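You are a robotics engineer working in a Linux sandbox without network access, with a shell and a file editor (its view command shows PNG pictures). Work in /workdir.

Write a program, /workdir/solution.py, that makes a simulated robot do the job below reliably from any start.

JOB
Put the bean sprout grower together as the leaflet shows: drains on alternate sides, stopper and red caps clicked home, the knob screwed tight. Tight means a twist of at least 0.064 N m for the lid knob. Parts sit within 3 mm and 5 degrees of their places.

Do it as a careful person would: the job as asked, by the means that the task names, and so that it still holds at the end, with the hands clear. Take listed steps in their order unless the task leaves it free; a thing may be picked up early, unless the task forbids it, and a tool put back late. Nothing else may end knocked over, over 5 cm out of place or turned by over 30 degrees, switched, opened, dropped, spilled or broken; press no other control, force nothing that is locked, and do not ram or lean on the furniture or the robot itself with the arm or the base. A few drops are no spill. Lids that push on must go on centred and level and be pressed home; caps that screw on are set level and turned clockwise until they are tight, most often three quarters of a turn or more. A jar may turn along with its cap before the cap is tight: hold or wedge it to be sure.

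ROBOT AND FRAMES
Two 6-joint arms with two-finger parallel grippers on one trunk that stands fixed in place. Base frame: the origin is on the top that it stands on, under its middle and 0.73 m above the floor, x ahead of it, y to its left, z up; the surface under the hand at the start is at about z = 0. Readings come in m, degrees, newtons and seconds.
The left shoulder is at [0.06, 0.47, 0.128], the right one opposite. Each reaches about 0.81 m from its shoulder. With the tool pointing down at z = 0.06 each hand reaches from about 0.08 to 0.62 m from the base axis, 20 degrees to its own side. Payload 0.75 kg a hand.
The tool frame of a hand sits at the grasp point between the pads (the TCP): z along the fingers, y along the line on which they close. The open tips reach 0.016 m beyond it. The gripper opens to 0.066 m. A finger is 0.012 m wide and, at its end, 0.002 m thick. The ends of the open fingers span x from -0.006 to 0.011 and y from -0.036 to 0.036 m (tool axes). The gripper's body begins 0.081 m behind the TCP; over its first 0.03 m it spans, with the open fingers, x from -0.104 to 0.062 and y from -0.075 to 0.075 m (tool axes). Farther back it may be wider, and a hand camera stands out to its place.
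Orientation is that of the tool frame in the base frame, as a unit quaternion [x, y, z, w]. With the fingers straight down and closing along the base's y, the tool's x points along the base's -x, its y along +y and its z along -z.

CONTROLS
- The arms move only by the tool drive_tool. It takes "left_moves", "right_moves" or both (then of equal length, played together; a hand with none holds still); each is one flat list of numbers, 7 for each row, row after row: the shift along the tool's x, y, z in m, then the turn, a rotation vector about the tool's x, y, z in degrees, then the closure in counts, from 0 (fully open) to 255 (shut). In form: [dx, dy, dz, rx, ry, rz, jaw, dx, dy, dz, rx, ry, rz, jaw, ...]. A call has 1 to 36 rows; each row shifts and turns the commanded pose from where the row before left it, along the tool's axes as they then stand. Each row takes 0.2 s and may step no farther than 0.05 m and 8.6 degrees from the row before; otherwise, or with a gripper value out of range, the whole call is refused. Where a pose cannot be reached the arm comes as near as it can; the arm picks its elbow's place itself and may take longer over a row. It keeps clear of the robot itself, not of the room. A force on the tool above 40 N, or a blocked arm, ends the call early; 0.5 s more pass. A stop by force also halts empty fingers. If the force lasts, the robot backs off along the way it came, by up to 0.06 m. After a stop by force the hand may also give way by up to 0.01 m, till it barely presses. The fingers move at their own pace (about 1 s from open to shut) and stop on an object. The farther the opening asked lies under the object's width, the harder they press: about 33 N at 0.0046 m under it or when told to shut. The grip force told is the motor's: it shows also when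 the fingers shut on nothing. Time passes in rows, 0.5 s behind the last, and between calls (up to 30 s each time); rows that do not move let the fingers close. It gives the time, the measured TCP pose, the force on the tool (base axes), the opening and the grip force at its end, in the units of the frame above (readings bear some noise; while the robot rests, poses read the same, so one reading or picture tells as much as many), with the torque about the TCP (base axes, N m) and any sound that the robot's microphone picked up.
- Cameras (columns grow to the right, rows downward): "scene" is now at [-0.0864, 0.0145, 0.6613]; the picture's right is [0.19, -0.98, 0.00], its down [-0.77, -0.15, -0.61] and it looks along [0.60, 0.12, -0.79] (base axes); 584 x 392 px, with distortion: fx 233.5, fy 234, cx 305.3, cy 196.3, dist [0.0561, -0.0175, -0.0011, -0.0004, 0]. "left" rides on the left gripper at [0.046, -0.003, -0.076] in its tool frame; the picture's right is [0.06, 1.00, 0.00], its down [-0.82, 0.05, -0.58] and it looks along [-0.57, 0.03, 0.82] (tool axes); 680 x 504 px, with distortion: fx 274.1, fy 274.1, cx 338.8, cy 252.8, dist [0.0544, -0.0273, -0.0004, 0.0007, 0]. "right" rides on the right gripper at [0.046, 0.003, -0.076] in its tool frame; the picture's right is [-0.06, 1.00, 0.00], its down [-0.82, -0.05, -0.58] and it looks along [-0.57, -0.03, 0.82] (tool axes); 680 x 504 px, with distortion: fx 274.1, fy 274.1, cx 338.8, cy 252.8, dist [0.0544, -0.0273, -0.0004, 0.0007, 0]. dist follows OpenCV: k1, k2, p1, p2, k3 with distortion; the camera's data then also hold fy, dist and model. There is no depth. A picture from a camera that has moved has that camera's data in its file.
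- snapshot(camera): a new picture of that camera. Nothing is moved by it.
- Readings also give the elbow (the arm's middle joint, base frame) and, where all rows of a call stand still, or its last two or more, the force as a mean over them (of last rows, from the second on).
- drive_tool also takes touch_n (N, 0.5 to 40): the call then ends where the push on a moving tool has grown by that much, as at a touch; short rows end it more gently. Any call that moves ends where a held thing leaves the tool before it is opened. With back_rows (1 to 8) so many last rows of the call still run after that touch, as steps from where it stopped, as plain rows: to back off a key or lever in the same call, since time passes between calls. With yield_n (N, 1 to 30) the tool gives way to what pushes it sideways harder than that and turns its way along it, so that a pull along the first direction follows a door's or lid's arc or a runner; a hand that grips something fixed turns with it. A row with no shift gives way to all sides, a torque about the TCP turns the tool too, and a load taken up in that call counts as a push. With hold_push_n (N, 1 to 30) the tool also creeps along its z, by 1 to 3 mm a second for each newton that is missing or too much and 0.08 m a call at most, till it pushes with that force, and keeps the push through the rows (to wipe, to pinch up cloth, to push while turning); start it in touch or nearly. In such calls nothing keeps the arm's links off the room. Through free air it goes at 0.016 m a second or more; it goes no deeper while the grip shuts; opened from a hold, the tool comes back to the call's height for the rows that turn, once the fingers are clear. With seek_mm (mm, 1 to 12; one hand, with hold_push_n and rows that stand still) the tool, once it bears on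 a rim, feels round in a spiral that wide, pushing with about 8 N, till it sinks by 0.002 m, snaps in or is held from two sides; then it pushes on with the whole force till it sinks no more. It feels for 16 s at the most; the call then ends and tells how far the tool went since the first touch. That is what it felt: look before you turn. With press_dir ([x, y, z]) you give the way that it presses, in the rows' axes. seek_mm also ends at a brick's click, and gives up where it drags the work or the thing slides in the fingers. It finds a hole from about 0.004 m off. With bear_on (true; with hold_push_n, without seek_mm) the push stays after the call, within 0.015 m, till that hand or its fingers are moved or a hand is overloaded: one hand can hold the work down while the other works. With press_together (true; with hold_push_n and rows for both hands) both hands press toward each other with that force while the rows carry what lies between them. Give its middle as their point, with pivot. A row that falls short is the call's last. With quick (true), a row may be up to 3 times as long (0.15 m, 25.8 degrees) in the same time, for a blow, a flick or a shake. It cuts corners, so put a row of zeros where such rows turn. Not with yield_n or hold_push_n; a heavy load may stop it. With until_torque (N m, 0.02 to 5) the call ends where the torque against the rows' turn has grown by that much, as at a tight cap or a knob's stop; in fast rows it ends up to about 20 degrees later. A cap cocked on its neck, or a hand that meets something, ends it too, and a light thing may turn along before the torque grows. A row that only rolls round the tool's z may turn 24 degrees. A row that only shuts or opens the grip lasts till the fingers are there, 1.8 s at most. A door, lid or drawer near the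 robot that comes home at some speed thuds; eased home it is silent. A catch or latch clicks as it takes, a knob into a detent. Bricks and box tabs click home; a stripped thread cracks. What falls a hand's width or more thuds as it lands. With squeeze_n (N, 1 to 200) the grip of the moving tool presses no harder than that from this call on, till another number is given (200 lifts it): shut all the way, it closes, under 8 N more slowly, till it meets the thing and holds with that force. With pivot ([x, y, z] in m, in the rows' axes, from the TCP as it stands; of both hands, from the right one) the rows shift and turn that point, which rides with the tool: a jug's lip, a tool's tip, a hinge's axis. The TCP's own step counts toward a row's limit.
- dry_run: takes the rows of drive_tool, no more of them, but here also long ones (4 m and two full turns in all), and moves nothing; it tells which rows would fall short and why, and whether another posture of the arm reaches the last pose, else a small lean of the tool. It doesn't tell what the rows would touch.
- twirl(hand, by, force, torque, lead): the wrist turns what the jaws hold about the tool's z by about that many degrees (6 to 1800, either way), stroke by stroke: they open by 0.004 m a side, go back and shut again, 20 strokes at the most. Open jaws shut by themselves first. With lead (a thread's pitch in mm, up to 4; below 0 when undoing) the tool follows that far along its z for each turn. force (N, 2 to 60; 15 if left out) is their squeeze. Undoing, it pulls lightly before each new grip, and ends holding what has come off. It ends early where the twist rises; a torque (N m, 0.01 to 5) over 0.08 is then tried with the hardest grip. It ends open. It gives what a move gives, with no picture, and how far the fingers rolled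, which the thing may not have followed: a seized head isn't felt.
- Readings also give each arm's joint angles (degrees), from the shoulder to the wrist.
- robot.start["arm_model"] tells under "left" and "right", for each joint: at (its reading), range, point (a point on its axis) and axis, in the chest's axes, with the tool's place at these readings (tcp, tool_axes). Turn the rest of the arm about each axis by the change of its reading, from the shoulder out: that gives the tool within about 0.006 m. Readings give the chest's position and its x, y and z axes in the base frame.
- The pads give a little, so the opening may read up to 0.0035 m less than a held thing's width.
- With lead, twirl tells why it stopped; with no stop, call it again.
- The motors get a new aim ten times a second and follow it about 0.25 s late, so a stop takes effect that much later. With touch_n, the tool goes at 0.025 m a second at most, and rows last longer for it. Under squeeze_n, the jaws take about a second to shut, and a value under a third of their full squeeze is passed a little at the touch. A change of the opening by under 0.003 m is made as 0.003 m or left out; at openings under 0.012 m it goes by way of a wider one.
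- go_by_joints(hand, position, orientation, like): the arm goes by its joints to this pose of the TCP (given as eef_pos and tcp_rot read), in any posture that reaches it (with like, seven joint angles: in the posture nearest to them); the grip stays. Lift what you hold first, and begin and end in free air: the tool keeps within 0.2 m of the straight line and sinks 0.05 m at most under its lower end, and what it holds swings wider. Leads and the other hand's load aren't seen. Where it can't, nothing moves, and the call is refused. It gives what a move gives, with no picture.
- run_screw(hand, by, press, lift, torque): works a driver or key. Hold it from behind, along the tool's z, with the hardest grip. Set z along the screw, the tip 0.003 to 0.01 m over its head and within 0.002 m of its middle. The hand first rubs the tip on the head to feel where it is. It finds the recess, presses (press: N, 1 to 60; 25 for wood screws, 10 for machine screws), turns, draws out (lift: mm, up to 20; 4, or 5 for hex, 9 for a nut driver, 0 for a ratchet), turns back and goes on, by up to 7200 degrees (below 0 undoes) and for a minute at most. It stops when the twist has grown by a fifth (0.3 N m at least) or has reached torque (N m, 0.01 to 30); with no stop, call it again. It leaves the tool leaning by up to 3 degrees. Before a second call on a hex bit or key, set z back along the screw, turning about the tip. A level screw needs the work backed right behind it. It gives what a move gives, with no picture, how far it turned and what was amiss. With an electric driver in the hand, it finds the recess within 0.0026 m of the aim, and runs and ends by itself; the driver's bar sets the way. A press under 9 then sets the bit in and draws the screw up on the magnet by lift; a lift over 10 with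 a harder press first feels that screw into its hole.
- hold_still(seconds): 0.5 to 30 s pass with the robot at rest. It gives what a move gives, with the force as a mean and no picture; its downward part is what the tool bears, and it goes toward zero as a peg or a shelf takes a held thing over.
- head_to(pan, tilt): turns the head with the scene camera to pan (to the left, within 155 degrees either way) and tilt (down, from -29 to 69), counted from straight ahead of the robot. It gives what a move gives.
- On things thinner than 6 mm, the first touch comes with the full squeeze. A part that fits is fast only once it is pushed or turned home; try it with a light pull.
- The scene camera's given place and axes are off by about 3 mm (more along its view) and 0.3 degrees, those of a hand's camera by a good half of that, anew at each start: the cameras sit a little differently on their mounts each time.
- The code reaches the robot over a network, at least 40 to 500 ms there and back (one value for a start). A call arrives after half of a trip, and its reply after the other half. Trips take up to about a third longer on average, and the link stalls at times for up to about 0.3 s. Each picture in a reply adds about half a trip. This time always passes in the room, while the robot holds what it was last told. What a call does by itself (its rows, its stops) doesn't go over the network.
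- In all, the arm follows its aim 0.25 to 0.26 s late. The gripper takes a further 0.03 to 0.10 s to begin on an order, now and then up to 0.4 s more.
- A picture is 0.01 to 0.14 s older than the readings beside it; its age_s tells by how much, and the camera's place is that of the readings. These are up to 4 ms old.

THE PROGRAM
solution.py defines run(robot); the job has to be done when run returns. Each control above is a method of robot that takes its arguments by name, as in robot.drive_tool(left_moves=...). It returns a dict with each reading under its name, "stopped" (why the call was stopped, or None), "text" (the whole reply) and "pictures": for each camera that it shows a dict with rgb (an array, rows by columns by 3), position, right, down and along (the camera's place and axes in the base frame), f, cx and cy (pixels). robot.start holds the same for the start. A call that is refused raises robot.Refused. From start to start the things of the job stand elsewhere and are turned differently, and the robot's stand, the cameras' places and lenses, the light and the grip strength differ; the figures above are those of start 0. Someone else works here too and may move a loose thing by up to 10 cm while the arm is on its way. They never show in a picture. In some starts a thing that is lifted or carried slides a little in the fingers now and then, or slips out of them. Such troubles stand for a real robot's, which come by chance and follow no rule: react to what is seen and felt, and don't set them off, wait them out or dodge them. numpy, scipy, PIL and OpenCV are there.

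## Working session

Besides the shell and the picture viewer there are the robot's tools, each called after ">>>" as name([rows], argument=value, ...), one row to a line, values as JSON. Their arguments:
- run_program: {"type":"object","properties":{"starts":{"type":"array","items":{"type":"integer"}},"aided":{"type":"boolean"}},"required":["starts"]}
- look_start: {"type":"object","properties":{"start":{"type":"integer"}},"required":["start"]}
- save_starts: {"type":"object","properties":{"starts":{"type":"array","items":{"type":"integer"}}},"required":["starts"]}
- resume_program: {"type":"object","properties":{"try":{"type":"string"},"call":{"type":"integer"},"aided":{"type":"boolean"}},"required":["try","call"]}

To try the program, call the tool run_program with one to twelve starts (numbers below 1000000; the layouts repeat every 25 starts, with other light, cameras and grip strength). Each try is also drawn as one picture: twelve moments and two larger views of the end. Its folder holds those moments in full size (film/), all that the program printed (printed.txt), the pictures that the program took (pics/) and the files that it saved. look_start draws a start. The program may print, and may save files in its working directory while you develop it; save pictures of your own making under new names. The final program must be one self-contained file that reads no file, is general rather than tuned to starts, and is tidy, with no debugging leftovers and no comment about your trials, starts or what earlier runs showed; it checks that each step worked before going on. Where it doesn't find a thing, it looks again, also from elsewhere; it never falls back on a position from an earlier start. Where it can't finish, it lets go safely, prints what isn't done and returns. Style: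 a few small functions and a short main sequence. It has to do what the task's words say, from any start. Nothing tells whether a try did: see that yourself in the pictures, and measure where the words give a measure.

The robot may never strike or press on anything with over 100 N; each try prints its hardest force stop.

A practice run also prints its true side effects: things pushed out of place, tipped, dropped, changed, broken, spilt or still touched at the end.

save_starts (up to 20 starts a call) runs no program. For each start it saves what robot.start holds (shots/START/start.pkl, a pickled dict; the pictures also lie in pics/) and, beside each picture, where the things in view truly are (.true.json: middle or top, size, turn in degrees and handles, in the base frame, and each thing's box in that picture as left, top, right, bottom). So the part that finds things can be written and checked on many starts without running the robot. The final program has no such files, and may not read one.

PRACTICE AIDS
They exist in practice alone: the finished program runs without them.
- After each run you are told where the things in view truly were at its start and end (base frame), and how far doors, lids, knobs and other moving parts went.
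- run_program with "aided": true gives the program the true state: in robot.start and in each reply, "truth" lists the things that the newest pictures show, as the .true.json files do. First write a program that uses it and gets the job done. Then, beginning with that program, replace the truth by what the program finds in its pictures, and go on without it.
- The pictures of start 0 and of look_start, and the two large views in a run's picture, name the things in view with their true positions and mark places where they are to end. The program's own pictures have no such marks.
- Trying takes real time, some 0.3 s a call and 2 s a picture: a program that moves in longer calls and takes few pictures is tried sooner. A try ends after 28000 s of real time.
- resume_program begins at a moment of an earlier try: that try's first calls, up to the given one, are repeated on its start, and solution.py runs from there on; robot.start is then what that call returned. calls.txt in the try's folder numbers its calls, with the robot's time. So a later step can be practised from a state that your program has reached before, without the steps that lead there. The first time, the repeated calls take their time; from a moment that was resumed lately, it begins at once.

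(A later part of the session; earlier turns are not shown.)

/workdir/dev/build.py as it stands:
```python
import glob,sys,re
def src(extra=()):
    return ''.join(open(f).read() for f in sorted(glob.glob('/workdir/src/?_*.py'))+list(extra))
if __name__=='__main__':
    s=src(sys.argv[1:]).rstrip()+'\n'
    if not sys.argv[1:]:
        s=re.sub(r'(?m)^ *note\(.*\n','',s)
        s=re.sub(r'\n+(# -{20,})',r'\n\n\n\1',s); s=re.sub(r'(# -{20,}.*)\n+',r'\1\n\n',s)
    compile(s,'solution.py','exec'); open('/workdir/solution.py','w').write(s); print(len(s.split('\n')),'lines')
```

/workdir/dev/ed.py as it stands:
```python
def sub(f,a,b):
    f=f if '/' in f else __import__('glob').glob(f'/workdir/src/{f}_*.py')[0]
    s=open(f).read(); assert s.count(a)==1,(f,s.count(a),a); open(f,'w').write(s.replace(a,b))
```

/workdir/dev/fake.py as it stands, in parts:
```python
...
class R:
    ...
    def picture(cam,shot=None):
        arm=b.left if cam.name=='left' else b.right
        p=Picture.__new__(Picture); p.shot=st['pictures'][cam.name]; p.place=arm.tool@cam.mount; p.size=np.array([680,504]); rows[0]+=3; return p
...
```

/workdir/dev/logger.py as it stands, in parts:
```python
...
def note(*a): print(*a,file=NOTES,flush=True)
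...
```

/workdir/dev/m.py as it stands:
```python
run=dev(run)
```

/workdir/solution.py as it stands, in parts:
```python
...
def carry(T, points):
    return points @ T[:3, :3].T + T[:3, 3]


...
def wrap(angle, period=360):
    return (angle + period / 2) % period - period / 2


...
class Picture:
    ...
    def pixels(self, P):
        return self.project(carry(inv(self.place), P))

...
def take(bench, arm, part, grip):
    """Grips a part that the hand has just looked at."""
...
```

```bash
cd /workdir/dev; python3 - <<'E'
from ed import sub
sub('a','''def wrap(angle, period=360):
    return (angle + period / 2) % period - period / 2
''','')
sub('c','''    points, normal, outer = edges
    uv = picture.pixels(carry(T, points))
    if sharp''','''    points, normal, _ = edges
    uv = picture.pixels(carry(T, points))
    if sharp''')
sub('g','def take(bench, arm, part, grip):','def take(arm, part, grip):')
sub('g','take(bench, arm, part, grip)\n            return','take(arm, part, grip)\n            return')
E
python3 build.py logger.py m.py; python3 fake.py 3 2>&1 | tail -1 | cut -c1-200; python3 build.py; cp ../solution.py clean033.py; grep -c "note(" ../solution.py
```

```text
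1758 lines
3 spot(200,-24,-89) |S |G seeg32 |M seem27 |C |G |M seem42 |C |G |M seem49 |C |B |C |L |K seel45 rows 2230 cpu 9s
1666 lines
0
```

>>> run_program(starts=[332,333,334,335,336,337,338,339,340,341,342,343])

```text
start 332: the program ran to its end; ended at 744 s after 440 calls; force stops 0; side effects: none; picture: runs/033_start332/film.png
truly, at the start (base frame, m): drip basin middle [0.246, -0.066, 0.028], turned -91.0 degrees; sprouting tray middle [0.173, 0.113, 0.022], turned -103.0 degrees; seed mesh middle [0.239, -0.219, 0.012], turned -81.0 degrees; sprouting tray middle [0.23, 0.298, 0.022], turned -80.0 degrees; seed mesh middle [0.214, -0.397, 0.012], turned -66.0 degrees; sprouting tray middle [0.446, 0.126, 0.022], turned -89.0 degrees; seed mesh middle [0.422, -0.242, 0.012], turned -88.0 degrees; watering tray middle [0.458, 0.304, 0.022], turned -99.0 degrees; grower lid middle [0.407, -0.384, 0.018], turned -91.0 degrees; basin stopper middle [0.497, -0.032, 0.017], turned -84.0 degrees; siphon cap middle [0.44, 0.001, 0.012], turned -77.0 degrees; siphon cap middle [0.449, -0.051, 0.012], turned -119.0 degrees; siphon cap middle [0.413, -0.044, 0.012], turned -91.0 degrees; siphon cap middle [0.462, -0.096, 0.012], turned -85.0 degrees; lid knob middle [0.352, -0.053, 0.013], turned -66.0 degrees; mung bean tin middle [0.342, 0.46, 0.067], turned -90.0 degrees
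truly, at the end (base frame, m): drip basin middle [0.208, -0.041, 0.028], turned -89.0 degrees; sprouting tray middle [0.208, -0.04, 0.071], turned -90.0 degrees; sprouting tray middle [0.208, -0.04, 0.109], turned 90.0 degrees; sprouting tray middle [0.209, -0.039, 0.147], turned -90.0 degrees; watering tray middle [0.209, -0.039, 0.185], turned 90.0 degrees; grower lid middle [0.209, -0.038, 0.219], turned -90.0 degrees; lid knob middle [0.209, -0.038, 0.238], turned -35.0 degrees; mung bean tin middle [0.342, 0.46, 0.067], turned -90.0 degrees; rinsing jug middle [0.351, -0.56, 0.06], turned -90.0 degrees
The grower is put together.

start 333: the program ran to its end; ended at 820 s after 473 calls; force stops 0; side effects: none; picture: runs/033_start333/film.png
truly, at the start (base frame, m): drip basin middle [0.257, 0.02, 0.028], turned -92.0 degrees; sprouting tray middle [0.229, 0.175, 0.022], turned -84.0 degrees; seed mesh middle [0.206, -0.157, 0.012], turned -62.0 degrees; sprouting tray middle [0.261, 0.354, 0.022], turned -95.0 degrees; seed mesh middle [0.216, -0.323, 0.012], turned -72.0 degrees; sprouting tray middle [0.437, 0.178, 0.022], turned -95.0 degrees; seed mesh middle [0.385, -0.148, 0.012], turned -94.0 degrees; watering tray middle [0.465, 0.352, 0.022], turned -110.0 degrees; grower lid middle [0.433, -0.333, 0.018], turned -90.0 degrees; basin stopper middle [0.509, 0.004, 0.017], turned -99.0 degrees; siphon cap middle [0.342, 0.131, 0.012], turned -73.0 degrees; siphon cap middle [0.365, -0.059, 0.012], turned -91.0 degrees; siphon cap middle [0.445, 0.044, 0.012], turned -81.0 degrees; siphon cap middle [0.482, -0.094, 0.012], turned -84.0 degrees; lid knob middle [0.359, -0.005, 0.013], turned -85.0 degrees; sprout grower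 leaflet middle [0.649, -0.099, 0.133], turned -92.0 degrees
truly, at the end (base frame, m): drip basin middle [0.211, 0.009, 0.028], turned -92.0 degrees; sprouting tray middle [0.211, 0.009, 0.071], turned -92.0 degrees; sprouting tray middle [0.211, 0.009, 0.109], turned 87.0 degrees; sprouting tray middle [0.211, 0.009, 0.147], turned -93.0 degrees; watering tray middle [0.212, 0.008, 0.185], turned 86.0 degrees; grower lid middle [0.211, 0.008, 0.219], turned -93.0 degrees; lid knob middle [0.211, 0.008, 0.238], turned -29.0 degrees; mung bean tin middle [0.342, 0.51, 0.067], turned -90.0 degrees; rinsing jug middle [0.351, -0.51, 0.06], turned -90.0 degrees
Trying again: the mesh is not in the fingers.
The grower is put together.

start 334: the program ran to its end; ended at 853 s after 488 calls; force stops 0; side effects: none; picture: runs/033_start334/film.png
truly, at the start (base frame, m): drip basin middle [0.268, 0.002, 0.028], turned -77.0 degrees; sprouting tray middle [0.21, 0.176, 0.022], turned -94.0 degrees; seed mesh middle [0.233, -0.155, 0.012], turned -89.0 degrees; sprouting tray middle [0.256, 0.356, 0.022], turned -84.0 degrees; seed mesh middle [0.213, -0.323, 0.012], turned -60.0 degrees; sprouting tray middle [0.449, 0.154, 0.022], turned -94.0 degrees; seed mesh middle [0.44, -0.17, 0.012], turned -94.0 degrees; watering tray middle [0.443, 0.304, 0.022], turned -94.0 degrees; grower lid middle [0.493, -0.317, 0.018], turned -90.0 degrees; basin stopper middle [0.464, 0.042, 0.017], turned -90.0 degrees; siphon cap middle [0.332, 0.15, 0.012], turned -65.0 degrees; siphon cap middle [0.452, -0.01, 0.012], turned -107.0 degrees; siphon cap middle [0.423, 0.046, 0.012], turned -75.0 degrees; siphon cap middle [0.413, -0.047, 0.012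], turned -72.0 degrees; lid knob middle [0.5, -0.01, 0.013], turned -93.0 degrees; mung bean tin middle [0.342, 0.51, 0.067], turned -90.0 degrees
truly, at the end (base frame, m): drip basin middle [0.21, 0.008, 0.028], turned -88.0 degrees; sprouting tray middle [0.21, 0.009, 0.071], turned -88.0 degrees; sprouting tray middle [0.21, 0.009, 0.147], turned -88.0 degrees; sprouting tray middle [0.21, 0.009, 0.109], turned 92.0 degrees; watering tray middle [0.21, 0.01, 0.185], turned 92.0 degrees; grower lid middle [0.21, 0.01, 0.219], turned -88.0 degrees; lid knob middle [0.21, 0.01, 0.238], turned -121.0 degrees; mung bean tin middle [0.342, 0.51, 0.067], turned -90.0 degrees; rinsing jug middle [0.351, -0.51, 0.06], turned -90.0 degrees
Trying again: the cap does not go on.
The grower is put together.

start 335: the program ran to its end; ended at 765 s after 454 calls; force stops 0; side effects: none; picture: runs/033_start335/film.png
truly, at the start (base frame, m): drip basin middle [0.279, -0.051, 0.028], turned -102.0 degrees; sprouting tray middle [0.204, 0.128, 0.022], turned -97.0 degrees; seed mesh middle [0.191, -0.223, 0.012], turned -80.0 degrees; sprouting tray middle [0.201, 0.291, 0.022], turned -99.0 degrees; seed mesh middle [0.237, -0.396, 0.012], turned -83.0 degrees; sprouting tray middle [0.388, 0.12, 0.022], turned -82.0 degrees; seed mesh middle [0.388, -0.235, 0.012], turned -116.0 degrees; watering tray middle [0.499, 0.29, 0.022], turned -110.0 degrees; grower lid middle [0.463, -0.405, 0.018], turned -73.0 degrees; basin stopper middle [0.482, 0.009, 0.017], turned -70.0 degrees; siphon cap middle [0.438, 0.018, 0.012], turned -92.0 degrees; siphon cap middle [0.418, -0.033, 0.012], turned -79.0 degrees; siphon cap middle [0.388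, 0.004, 0.012], turned -100.0 degrees; siphon cap middle [0.409, -0.095, 0.012], turned -101.0 degrees; lid knob middle [0.475, -0.065, 0.013], turned -87.0 degrees; sprout grower leaflet middle [0.646, -0.047, 0.133], turned -96.0 degrees
truly, at the end (base frame, m): drip basin middle [0.208, -0.033, 0.028], turned -94.0 degrees; sprouting tray middle [0.208, -0.033, 0.071], turned -95.0 degrees; sprouting tray middle [0.209, -0.033, 0.109], turned 85.0 degrees; sprouting tray middle [0.209, -0.032, 0.147], turned -95.0 degrees; watering tray middle [0.209, -0.032, 0.185], turned 84.0 degrees; grower lid middle [0.209, -0.032, 0.219], turned -96.0 degrees; lid knob middle [0.209, -0.032, 0.238], turned -67.0 degrees; mung bean tin middle [0.342, 0.46, 0.067], turned -90.0 degrees; rinsing jug middle [0.351, -0.56, 0.06], turned -90.0 degrees
The grower is put together.

start 336: the program ran to its end; ended at 877 s after 525 calls; force stops 0; side effects: none; picture: runs/033_start336/film.png
truly, at the start (base frame, m): drip basin middle [0.244, -0.008, 0.028], turned -91.0 degrees; sprouting tray middle [0.19, 0.155, 0.022], turned -102.0 degrees; seed mesh middle [0.231, -0.169, 0.012], turned -113.0 degrees; sprouting tray middle [0.239, 0.348, 0.022], turned -67.0 degrees; seed mesh middle [0.222, -0.35, 0.012], turned -103.0 degrees; sprouting tray middle [0.397, 0.181, 0.022], turned -91.0 degrees; seed mesh middle [0.394, -0.152, 0.012], turned -93.0 degrees; watering tray middle [0.509, 0.332, 0.022], turned -90.0 degrees; grower lid middle [0.406, -0.323, 0.018], turned -85.0 degrees; basin stopper middle [0.448, 0.051, 0.017], turned -91.0 degrees; siphon cap middle [0.459, -0.014, 0.012], turned -68.0 degrees; siphon cap middle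 [0.339, -0.053, 0.012], turned -82.0 degrees; siphon cap middle [0.382, -0.055, 0.012], turned -77.0 degrees; siphon cap middle [0.46, -0.064, 0.012], turned -73.0 degrees; lid knob middle [0.357, 0.046, 0.013], turned -121.0 degrees; sprout grower leaflet middle [0.649, -0.059, 0.133], turned -81.0 degrees
truly, at the end (base frame, m): drip basin middle [0.208, -0.005, 0.028], turned -89.0 degrees; sprouting tray middle [0.207, -0.005, 0.071], turned -88.0 degrees; sprouting tray middle [0.207, -0.005, 0.109], turned 92.0 degrees; sprouting tray middle [0.207, -0.005, 0.147], turned -88.0 degrees; watering tray middle [0.207, -0.006, 0.185], turned 92.0 degrees; grower lid middle [0.157, -0.012, 0.225], turned 95.0 degrees; lid knob middle [0.157, -0.012, 0.244], turned 7.0 degrees; mung bean tin middle [0.342, 0.51, 0.067], turned -90.0 degrees; rinsing jug middle [0.351, -0.51, 0.06], turned -90.0 degrees
Giving up: the knob does not come tight. Not fitted: 1 x knob.

start 337: the program ran to its end; ended at 899 s after 471 calls; force stops 0; side effects: none; picture: runs/033_start337/film.png
truly, at the start (base frame, m): drip basin middle [0.268, -0.001, 0.028], turned -83.0 degrees; sprouting tray middle [0.242, 0.175, 0.022], turned -93.0 degrees; seed mesh middle [0.263, -0.163, 0.012], turned -80.0 degrees; sprouting tray middle [0.251, 0.353, 0.022], turned -78.0 degrees; seed mesh middle [0.259, -0.325, 0.012], turned -60.0 degrees; sprouting tray middle [0.43, 0.17, 0.022], turned -97.0 degrees; seed mesh middle [0.449, -0.153, 0.012], turned -97.0 degrees; watering tray middle [0.425, 0.364, 0.022], turned -93.0 degrees; grower lid middle [0.482, -0.325, 0.018], turned -103.0 degrees; basin stopper middle [0.515, 0.056, 0.017], turned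 -76.0 degrees; siphon cap middle [0.462, 0.036, 0.012], turned -91.0 degrees; siphon cap middle [0.37, 0.03, 0.012], turned -103.0 degrees; siphon cap middle [0.412, -0.057, 0.012], turned -72.0 degrees; siphon cap middle [0.42, -0.002, 0.012], turned -69.0 degrees; lid knob middle [0.498, -0.026, 0.013], turned -82.0 degrees; mung bean tin middle [0.342, 0.51, 0.067], turned -90.0 degrees
truly, at the end (base frame, m): drip basin middle [0.201, -0.017, 0.028], turned -90.0 degrees; sprouting tray middle [0.201, -0.016, 0.071], turned -90.0 degrees; sprouting tray middle [0.202, -0.015, 0.109], turned 90.0 degrees; sprouting tray middle [0.202, -0.015, 0.147], turned -90.0 degrees; watering tray middle [0.202, -0.014, 0.185], turned 90.0 degrees; grower lid middle [0.202, -0.014, 0.219], turned -90.0 degrees; lid knob middle [0.202, -0.014, 0.238], turned 37.0 degrees; mung bean tin middle [0.342, 0.51, 0.067], turned -90.0 degrees; rinsing jug middle [0.351, -0.51, 0.06], turned -90.0 degrees
The grower is put together.

start 338: the program ran to its end; ended at 772 s after 460 calls; force stops 0; side effects: none; picture: runs/033_start338/film.png
truly, at the start (base frame, m): drip basin middle [0.282, -0.004, 0.028], turned -88.0 degrees; sprouting tray middle [0.197, 0.157, 0.022], turned -91.0 degrees; seed mesh middle [0.254, -0.165, 0.012], turned -84.0 degrees; sprouting tray middle [0.242, 0.344, 0.022], turned -79.0 degrees; seed mesh middle [0.225, -0.36, 0.012], turned -91.0 degrees; sprouting tray middle [0.368, 0.177, 0.022], turned -78.0 degrees; seed mesh middle [0.464, -0.164, 0.012], turned -101.0 degrees; watering tray middle [0.458, 0.359, 0.022], turned -99.0 degrees; grower lid middle [0.415, -0.329, 0.018], turned -91.0 degrees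; basin stopper middle [0.476, 0.129, 0.017], turned -59.0 degrees; siphon cap middle [0.381, 0.055, 0.012], turned -70.0 degrees; siphon cap middle [0.44, 0.051, 0.012], turned -95.0 degrees; siphon cap middle [0.395, -0.045, 0.012], turned -89.0 degrees; siphon cap middle [0.379, -0.007, 0.012], turned -78.0 degrees; lid knob middle [0.463, 0.002, 0.013], turned -99.0 degrees; sprout grower leaflet middle [0.68, -0.051, 0.133], turned -89.0 degrees
truly, at the end (base frame, m): drip basin middle [0.208, -0.017, 0.028], turned -89.0 degrees; sprouting tray middle [0.208, -0.016, 0.071], turned -89.0 degrees; sprouting tray middle [0.208, -0.015, 0.147], turned -89.0 degrees; sprouting tray middle [0.207, -0.015, 0.109], turned 91.0 degrees; watering tray middle [0.208, -0.014, 0.185], turned 91.0 degrees; grower lid middle [0.208, -0.014, 0.219], turned -89.0 degrees; lid knob middle [0.208, -0.014, 0.238], turned -41.0 degrees; mung bean tin middle [0.342, 0.51, 0.067], turned -90.0 degrees; rinsing jug middle [0.351, -0.51, 0.06], turned -90.0 degrees
The grower is put together.

start 339: the program ran to its end; ended at 762 s after 442 calls; force stops 0; side effects: none; picture: runs/033_start339/film.png
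truly, at the start (base frame, m): drip basin middle [0.258, -0.012, 0.028], turned -81.0 degrees; sprouting tray middle [0.204, 0.167, 0.022], turned -86.0 degrees; seed mesh middle [0.22, -0.172, 0.012], turned -103.0 degrees; sprouting tray middle [0.258, 0.351, 0.022], turned -105.0 degrees; seed mesh middle [0.239, -0.337, 0.012], turned -67.0 degrees; sprouting tray middle [0.378, 0.155, 0.022], turned -86.0 degrees; seed mesh middle [0.42, -0.148, 0.012], turned -88.0 degrees; watering tray middle [0.46, 0.363, 0.022], turned -100.0 degrees; grower lid middle [0.401, -0.312, 0.018], turned -90.0 degrees; basin stopper middle [0.449, 0.049, 0.017], turned -93.0 degrees; siphon cap middle [0.37, 0.041, 0.012], turned -89.0 degrees; siphon cap middle [0.409, 0.018, 0.012], turned -97.0 degrees; siphon cap middle [0.395, -0.045, 0.012], turned -109.0 degrees; siphon cap middle [0.452, -0.06, 0.012], turned -90.0 degrees; lid knob middle [0.462, -0.021, 0.013], turned -91.0 degrees; mung bean tin middle [0.342, 0.51, 0.067], turned -90.0 degrees
truly, at the end (base frame, m): drip basin middle [0.211, -0.019, 0.028], turned -88.0 degrees; sprouting tray middle [0.211, -0.018, 0.071], turned -88.0 degrees; sprouting tray middle [0.211, -0.017, 0.147], turned -88.0 degrees; sprouting tray middle [0.211, -0.018, 0.109], turned 92.0 degrees; watering tray middle [0.211, -0.017, 0.185], turned 92.0 degrees; grower lid middle [0.211, -0.017, 0.219], turned -88.0 degrees; lid knob middle [0.211, -0.017, 0.238], turned -1.0 degrees; mung bean tin middle [0.342, 0.51, 0.067], turned -90.0 degrees; rinsing jug middle [0.351, -0.51, 0.06], turned -90.0 degrees
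The grower is put together.

start 340: the program ran to its end; ended at 759 s after 409 calls; force stops 0; side effects: none; picture: runs/033_start340/film.png
truly, at the start (base frame, m): drip basin middle [0.282, 0.009, 0.028], turned -107.0 degrees; sprouting tray middle [0.245, 0.181, 0.022], turned -96.0 degrees; seed mesh middle [0.243, -0.169, 0.012], turned -72.0 degrees; sprouting tray middle [0.248, 0.351, 0.022], turned -97.0 degrees; seed mesh middle [0.237, -0.345, 0.012], turned -63.0 degrees; sprouting tray middle [0.403, 0.181, 0.022], turned -92.0 degrees; seed mesh middle [0.397, -0.158, 0.012], turned -86.0 degrees; watering tray middle [0.467, 0.34, 0.022], turned -87.0 degrees; grower lid middle [0.408, -0.324, 0.018], turned -99.0 degrees; basin stopper middle [0.475, 0.065, 0.017], turned -120.0 degrees; siphon cap middle [0.419, 0.066, 0.012], turned -99.0 degrees; siphon cap middle [0.399, 0.022, 0.012], turned -95.0 degrees; siphon cap middle [0.419, -0.023, 0.012], turned -108.0 degrees; siphon cap middle [0.447, -0.066, 0.012], turned -112.0 degrees; lid knob middle [0.474, 0.003, 0.013], turned -75.0 degrees; sprout grower leaflet middle [0.628, -0.037, 0.133], turned -93.0 degrees
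truly, at the end (base frame, m): drip basin middle [0.204, -0.018, 0.028], turned -88.0 degrees; sprouting tray middle [0.203, -0.017, 0.109], turned 91.0 degrees; sprouting tray middle [0.204, -0.018, 0.071], turned -89.0 degrees; sprouting tray middle [0.203, -0.017, 0.147], turned -89.0 degrees; watering tray middle [0.203, -0.016, 0.185], turned 91.0 degrees; grower lid middle [0.203, -0.016, 0.219], turned -88.0 degrees; lid knob middle [0.203, -0.016, 0.238], turned -73.0 degrees; rinsing jug middle [0.351, -0.51, 0.06], turned -90.0 degrees; mung bean tin middle [0.342, 0.51, 0.067], turned -90.0 degrees
The grower is put together.

start 341: the program ran to its end; ended at 885 s after 499 calls; force stops 0; side effects: none; picture: runs/033_start341/film.png
truly, at the start (base frame, m): drip basin middle [0.277, 0.012, 0.028], turned -79.0 degrees; sprouting tray middle [0.224, 0.187, 0.022], turned -91.0 degrees; seed mesh middle [0.187, -0.17, 0.012], turned -95.0 degrees; sprouting tray middle [0.253, 0.338, 0.022], turned -89.0 degrees; seed mesh middle [0.221, -0.352, 0.012], turned -57.0 degrees; sprouting tray middle [0.405, 0.183, 0.022], turned -94.0 degrees; seed mesh middle [0.429, -0.199, 0.012], turned -84.0 degrees; watering tray middle [0.427, 0.356, 0.022], turned -87.0 degrees; grower lid middle [0.469, -0.357, 0.018], turned -81.0 degrees; basin stopper middle [0.504, 0.043, 0.017], turned -96.0 degrees; siphon cap middle [0.453, 0.024, 0.012], turned -78.0 degrees; siphon cap middle [0.417, -0.08, 0.012], turned -103.0 degrees; siphon cap middle [0.326, -0.105, 0.012], turned -120.0 degrees; siphon cap middle [0.503, -0.03, 0.012], turned -114.0 degrees; lid knob middle [0.491, -0.106, 0.013], turned -88.0 degrees; sprout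 grower leaflet middle [0.663, 0.048, 0.133], turned -85.0 degrees
truly, at the end (base frame, m): drip basin middle [0.199, -0.015, 0.028], turned -91.0 degrees; sprouting tray middle [0.199, -0.015, 0.071], turned -92.0 degrees; sprouting tray middle [0.2, -0.015, 0.147], turned -93.0 degrees; sprouting tray middle [0.2, -0.015, 0.109], turned 87.0 degrees; watering tray middle [0.2, -0.015, 0.185], turned 86.0 degrees; grower lid middle [0.204, -0.01, 0.224], turned -100.0 degrees; lid knob middle [0.203, -0.01, 0.243], turned -23.0 degrees; mung bean tin middle [0.342, 0.51, 0.067], turned -90.0 degrees; rinsing jug middle [0.351, -0.51, 0.06], turned -90.0 degrees
The grower is put together.

start 342: the program ran to its end; ended at 751 s after 438 calls; force stops 0; side effects: none; picture: runs/033_start342/film.png
truly, at the start (base frame, m): drip basin middle [0.307, -0.064, 0.028], turned -90.0 degrees; sprouting tray middle [0.138, 0.045, 0.022], turned -71.0 degrees; seed mesh middle [0.219, -0.235, 0.012], turned -89.0 degrees; sprouting tray middle [0.165, 0.294, 0.022], turned -83.0 degrees; seed mesh middle [0.252, -0.414, 0.012], turned -87.0 degrees; sprouting tray middle [0.324, 0.121, 0.022], turned -96.0 degrees; seed mesh middle [0.417, -0.213, 0.012], turned -94.0 degrees; watering tray middle [0.386, 0.277, 0.022], turned -87.0 degrees; grower lid middle [0.458, -0.384, 0.018], turned -49.0 degrees; basin stopper middle [0.489, 0.049, 0.017], turned -75.0 degrees; siphon cap middle [0.423, 0.051, 0.012], turned -98.0 degrees; siphon cap middle [0.438, -0.002, 0.012], turned -114.0 degrees; siphon cap middle [0.409, -0.125, 0.012], turned -93.0 degrees; siphon cap middle [0.322, -0.24, 0.012], turned -88.0 degrees; lid knob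 middle [0.46, -0.049, 0.013], turned -78.0 degrees; sprout grower leaflet middle [0.651, 0.025, 0.133], turned -81.0 degrees
truly, at the end (base frame, m): drip basin middle [0.201, -0.016, 0.028], turned -88.0 degrees; sprouting tray middle [0.201, -0.016, 0.147], turned -90.0 degrees; sprouting tray middle [0.201, -0.016, 0.109], turned 90.0 degrees; sprouting tray middle [0.201, -0.016, 0.071], turned -89.0 degrees; watering tray middle [0.201, -0.015, 0.185], turned 89.0 degrees; grower lid middle [0.202, -0.015, 0.219], turned -91.0 degrees; lid knob middle [0.202, -0.015, 0.238], turned -63.0 degrees; mung bean tin middle [0.342, 0.46, 0.067], turned -90.0 degrees; rinsing jug middle [0.351, -0.56, 0.06], turned -90.0 degrees
The grower is put together.

start 343: the program ran to its end; ended at 585 s after 328 calls; force stops 0; side effects: none; picture: runs/033_start343/film.png
truly, at the start (base frame, m): drip basin middle [0.306, 0.018, 0.028], turned -90.0 degrees; sprouting tray middle [0.124, 0.153, 0.022], turned -70.0 degrees; seed mesh middle [0.151, -0.047, 0.012], turned -92.0 degrees; sprouting tray middle [0.243, 0.326, 0.022], turned -103.0 degrees; seed mesh middle [0.206, -0.24, 0.012], turned -107.0 degrees; sprouting tray middle [0.403, 0.181, 0.022], turned -89.0 degrees; seed mesh middle [0.367, -0.164, 0.012], turned -83.0 degrees; watering tray middle [0.408, 0.363, 0.022], turned -95.0 degrees; grower lid middle [0.409, -0.357, 0.018], turned -103.0 degrees; basin stopper middle [0.453, 0.083, 0.017], turned -86.0 degrees; siphon cap middle [0.309, 0.158, 0.012], turned -97.0 degrees; siphon cap middle [0.405, 0.076, 0.012], turned -107.0 degrees; siphon cap middle [0.404, -0.005, 0.012], turned -62.0 degrees; siphon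 cap middle [0.435, -0.045, 0.012], turned -76.0 degrees; lid knob middle [0.452, 0.003, 0.013], turned -77.0 degrees; sprout grower leaflet middle [0.626, -0.063, 0.133], turned -98.0 degrees
truly, at the end (base frame, m): drip basin middle [0.205, -0.015, 0.028], turned -88.0 degrees; sprouting tray middle [0.205, -0.014, 0.071], turned -88.0 degrees; seed mesh middle [0.204, -0.013, 0.107], turned 92.0 degrees; sprouting tray middle [0.243, 0.326, 0.022], turned -103.0 degrees; seed mesh middle [0.065, -0.162, 0.012], turned -90.0 degrees; sprouting tray middle [0.205, -0.014, 0.109], turned 92.0 degrees; watering tray middle [0.408, 0.363, 0.022], turned -95.0 degrees; grower lid middle [0.409, -0.357, 0.018], turned -103.0 degrees; siphon cap middle [0.405, 0.076, 0.012], turned -107.0 degrees; siphon cap middle [0.404, -0.005, 0.012], turned -62.0 degrees; siphon cap middle [0.203, 0.022, 0.107], turned -104.0 degrees; lid knob middle [0.452, 0.003, 0.013], turned -77.0 degrees; mung bean tin middle [0.342, 0.51, 0.067], turned -90.0 degrees; rinsing jug middle [0.351, -0.51, 0.06], turned -90.0 degrees
Trying again: no hand can bring the green tray to its place.
Trying again: no hand can bring the green tray to its place.
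Trying again: no hand can bring the green tray to its place.
Trying again: no hand can bring the green tray to its place.
Trying again: no hand can bring the green tray to its place.
Trying again: no hand can bring the green tray to its place.
Giving up: the green tray is not in its place. Not fitted: 1 x lid, 1 x blue tray, 1 x mesh, 1 x green tray, 2 x cap, 1 x knob.
```

```bash
cd /workdir; cd runs; head -3 033_start336/calls.txt; tail -100 033_start336/calls.txt | cut -c1-110 | awk 'NR%1==0' | head -100; ls 033_start336/film | head -20
```

```text
1 1.1 s head_to
2 3.8 s drive_tool
3 6.4 s drive_tool
426 644.8 s drive_tool
427 646.0 s drive_tool
428 646.8 s drive_tool
429 647.7 s drive_tool
430 652.1 s drive_tool
431 653.0 s drive_tool
432 654.0 s drive_tool
433 654.9 s drive_tool
434 655.9 s drive_tool
435 656.9 s drive_tool
436 664.9 s drive_tool
437 665.8 s drive_tool
438 667.6 s drive_tool
439 675.3 s drive_tool
440 676.1 s drive_tool
441 677.0 s drive_tool
442 678.0 s drive_tool
443 679.0 s drive_tool
444 679.9 s drive_tool
445 680.9 s drive_tool
446 687.8 s drive_tool
447 688.5 s drive_tool
448 689.5 s drive_tool
449 693.8 s drive_tool
450 694.8 s drive_tool
451 695.7 s drive_tool
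452 696.7 s drive_tool
453 697.7 s drive_tool
454 698.6 s drive_tool
455 703.2 s drive_tool
456 710.1 s drive_tool
457 710.9 s drive_tool
458 711.9 s drive_tool
459 719.6 s drive_tool
460 720.4 s drive_tool
461 721.3 s drive_tool
462 722.3 s drive_tool
463 723.3 s drive_tool
464 724.2 s drive_tool
465 725.2 s drive_tool
466 729.3 s drive_tool
467 736.1 s drive_tool
468 736.9 s drive_tool
469 737.8 s drive_tool
470 745.6 s drive_tool
471 746.3 s drive_tool
472 747.3 s drive_tool
473 748.2 s drive_tool
474 749.2 s drive_tool
475 750.1 s drive_tool
476 751.1 s drive_tool
477 755.5 s drive_tool
478 763.0 s drive_tool
479 763.8 s drive_tool
480 764.7 s drive_tool
481 772.5 s drive_tool
482 773.2 s drive_tool
483 774.2 s drive_tool
484 775.2 s drive_tool
485 776.1 s drive_tool
486 777.3 s drive_tool
487 778.2 s drive_tool
488 782.4 s drive_tool
489 789.2 s drive_tool
490 789.9 s drive_tool
491 791.1 s drive_tool
492 798.9 s drive_tool
493 799.7 s drive_tool
494 800.7 s drive_tool
495 801.6 s drive_tool
496 802.6 s drive_tool
497 804.0 s drive_tool
498 804.9 s drive_tool
499 809.1 s drive_tool
500 815.8 s drive_tool
501 816.6 s drive_tool
502 818.0 s drive_tool
503 825.8 s drive_tool
504 826.6 s drive_tool
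505 827.5 s drive_tool
506 828.5 s drive_tool
507 829.5 s drive_tool
508 830.6 s drive_tool
509 831.6 s drive_tool
510 835.7 s drive_tool
511 842.6 s drive_tool
512 843.3 s drive_tool
513 844.7 s drive_tool
514 852.6 s drive_tool
515 853.3 s drive_tool
516 854.3 s drive_tool
517 855.2 s drive_tool
518 856.2 s drive_tool
519 857.5 s drive_tool
520 858.5 s drive_tool
521 862.7 s drive_tool
522 869.4 s drive_tool
523 870.4 s drive_tool
524 871.9 s drive_tool
525 876.7 s drive_tool
00_0s.png
01_31s.png
02_63s.png
03_103s.png
04_148s.png
05_217s.png
06_281s.png
07_386s.png
08_532s.png
09_689s.png
10_772s.png
11_877s.png
```

View /workdir/runs/033_start336/film.png

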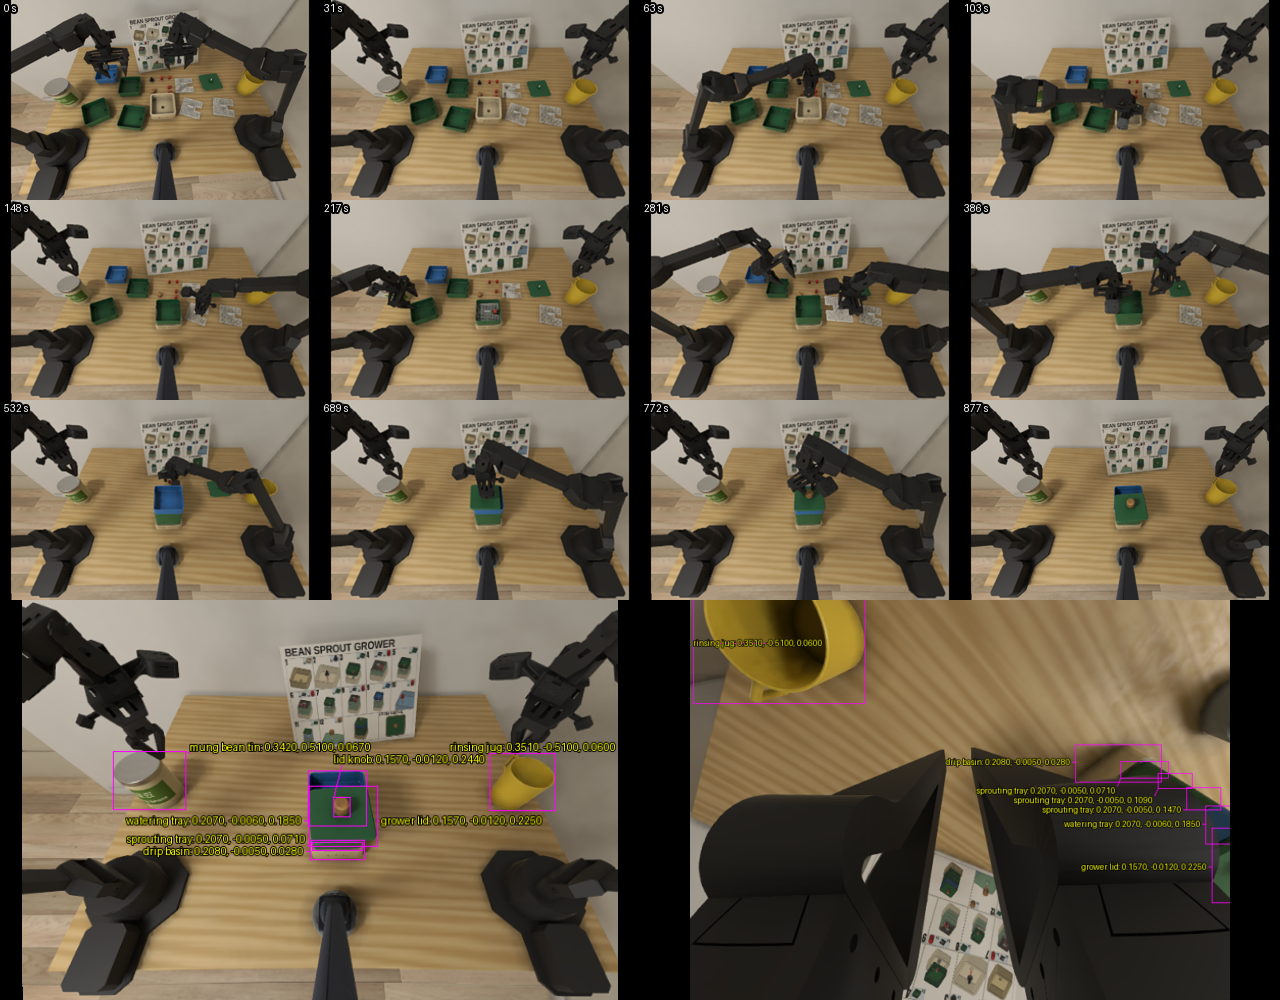

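```bash
cd /workdir; ls; ls runs 2>/dev/null | tail -30
```

```text
dev
pics
runs
shots
solution.py
src
start0
031_start316
031_start317
031_start318
031_start319
031_start320
031_start321
032_start317
032_start318
032_start322
032_start323
032_start324
032_start325
032_start326
032_start327
032_start328
032_start329
032_start330
032_start331
033_start332
033_start333
033_start334
033_start335
033_start336
033_start337
033_start338
033_start339
033_start340
033_start341
033_start342
033_start343
```

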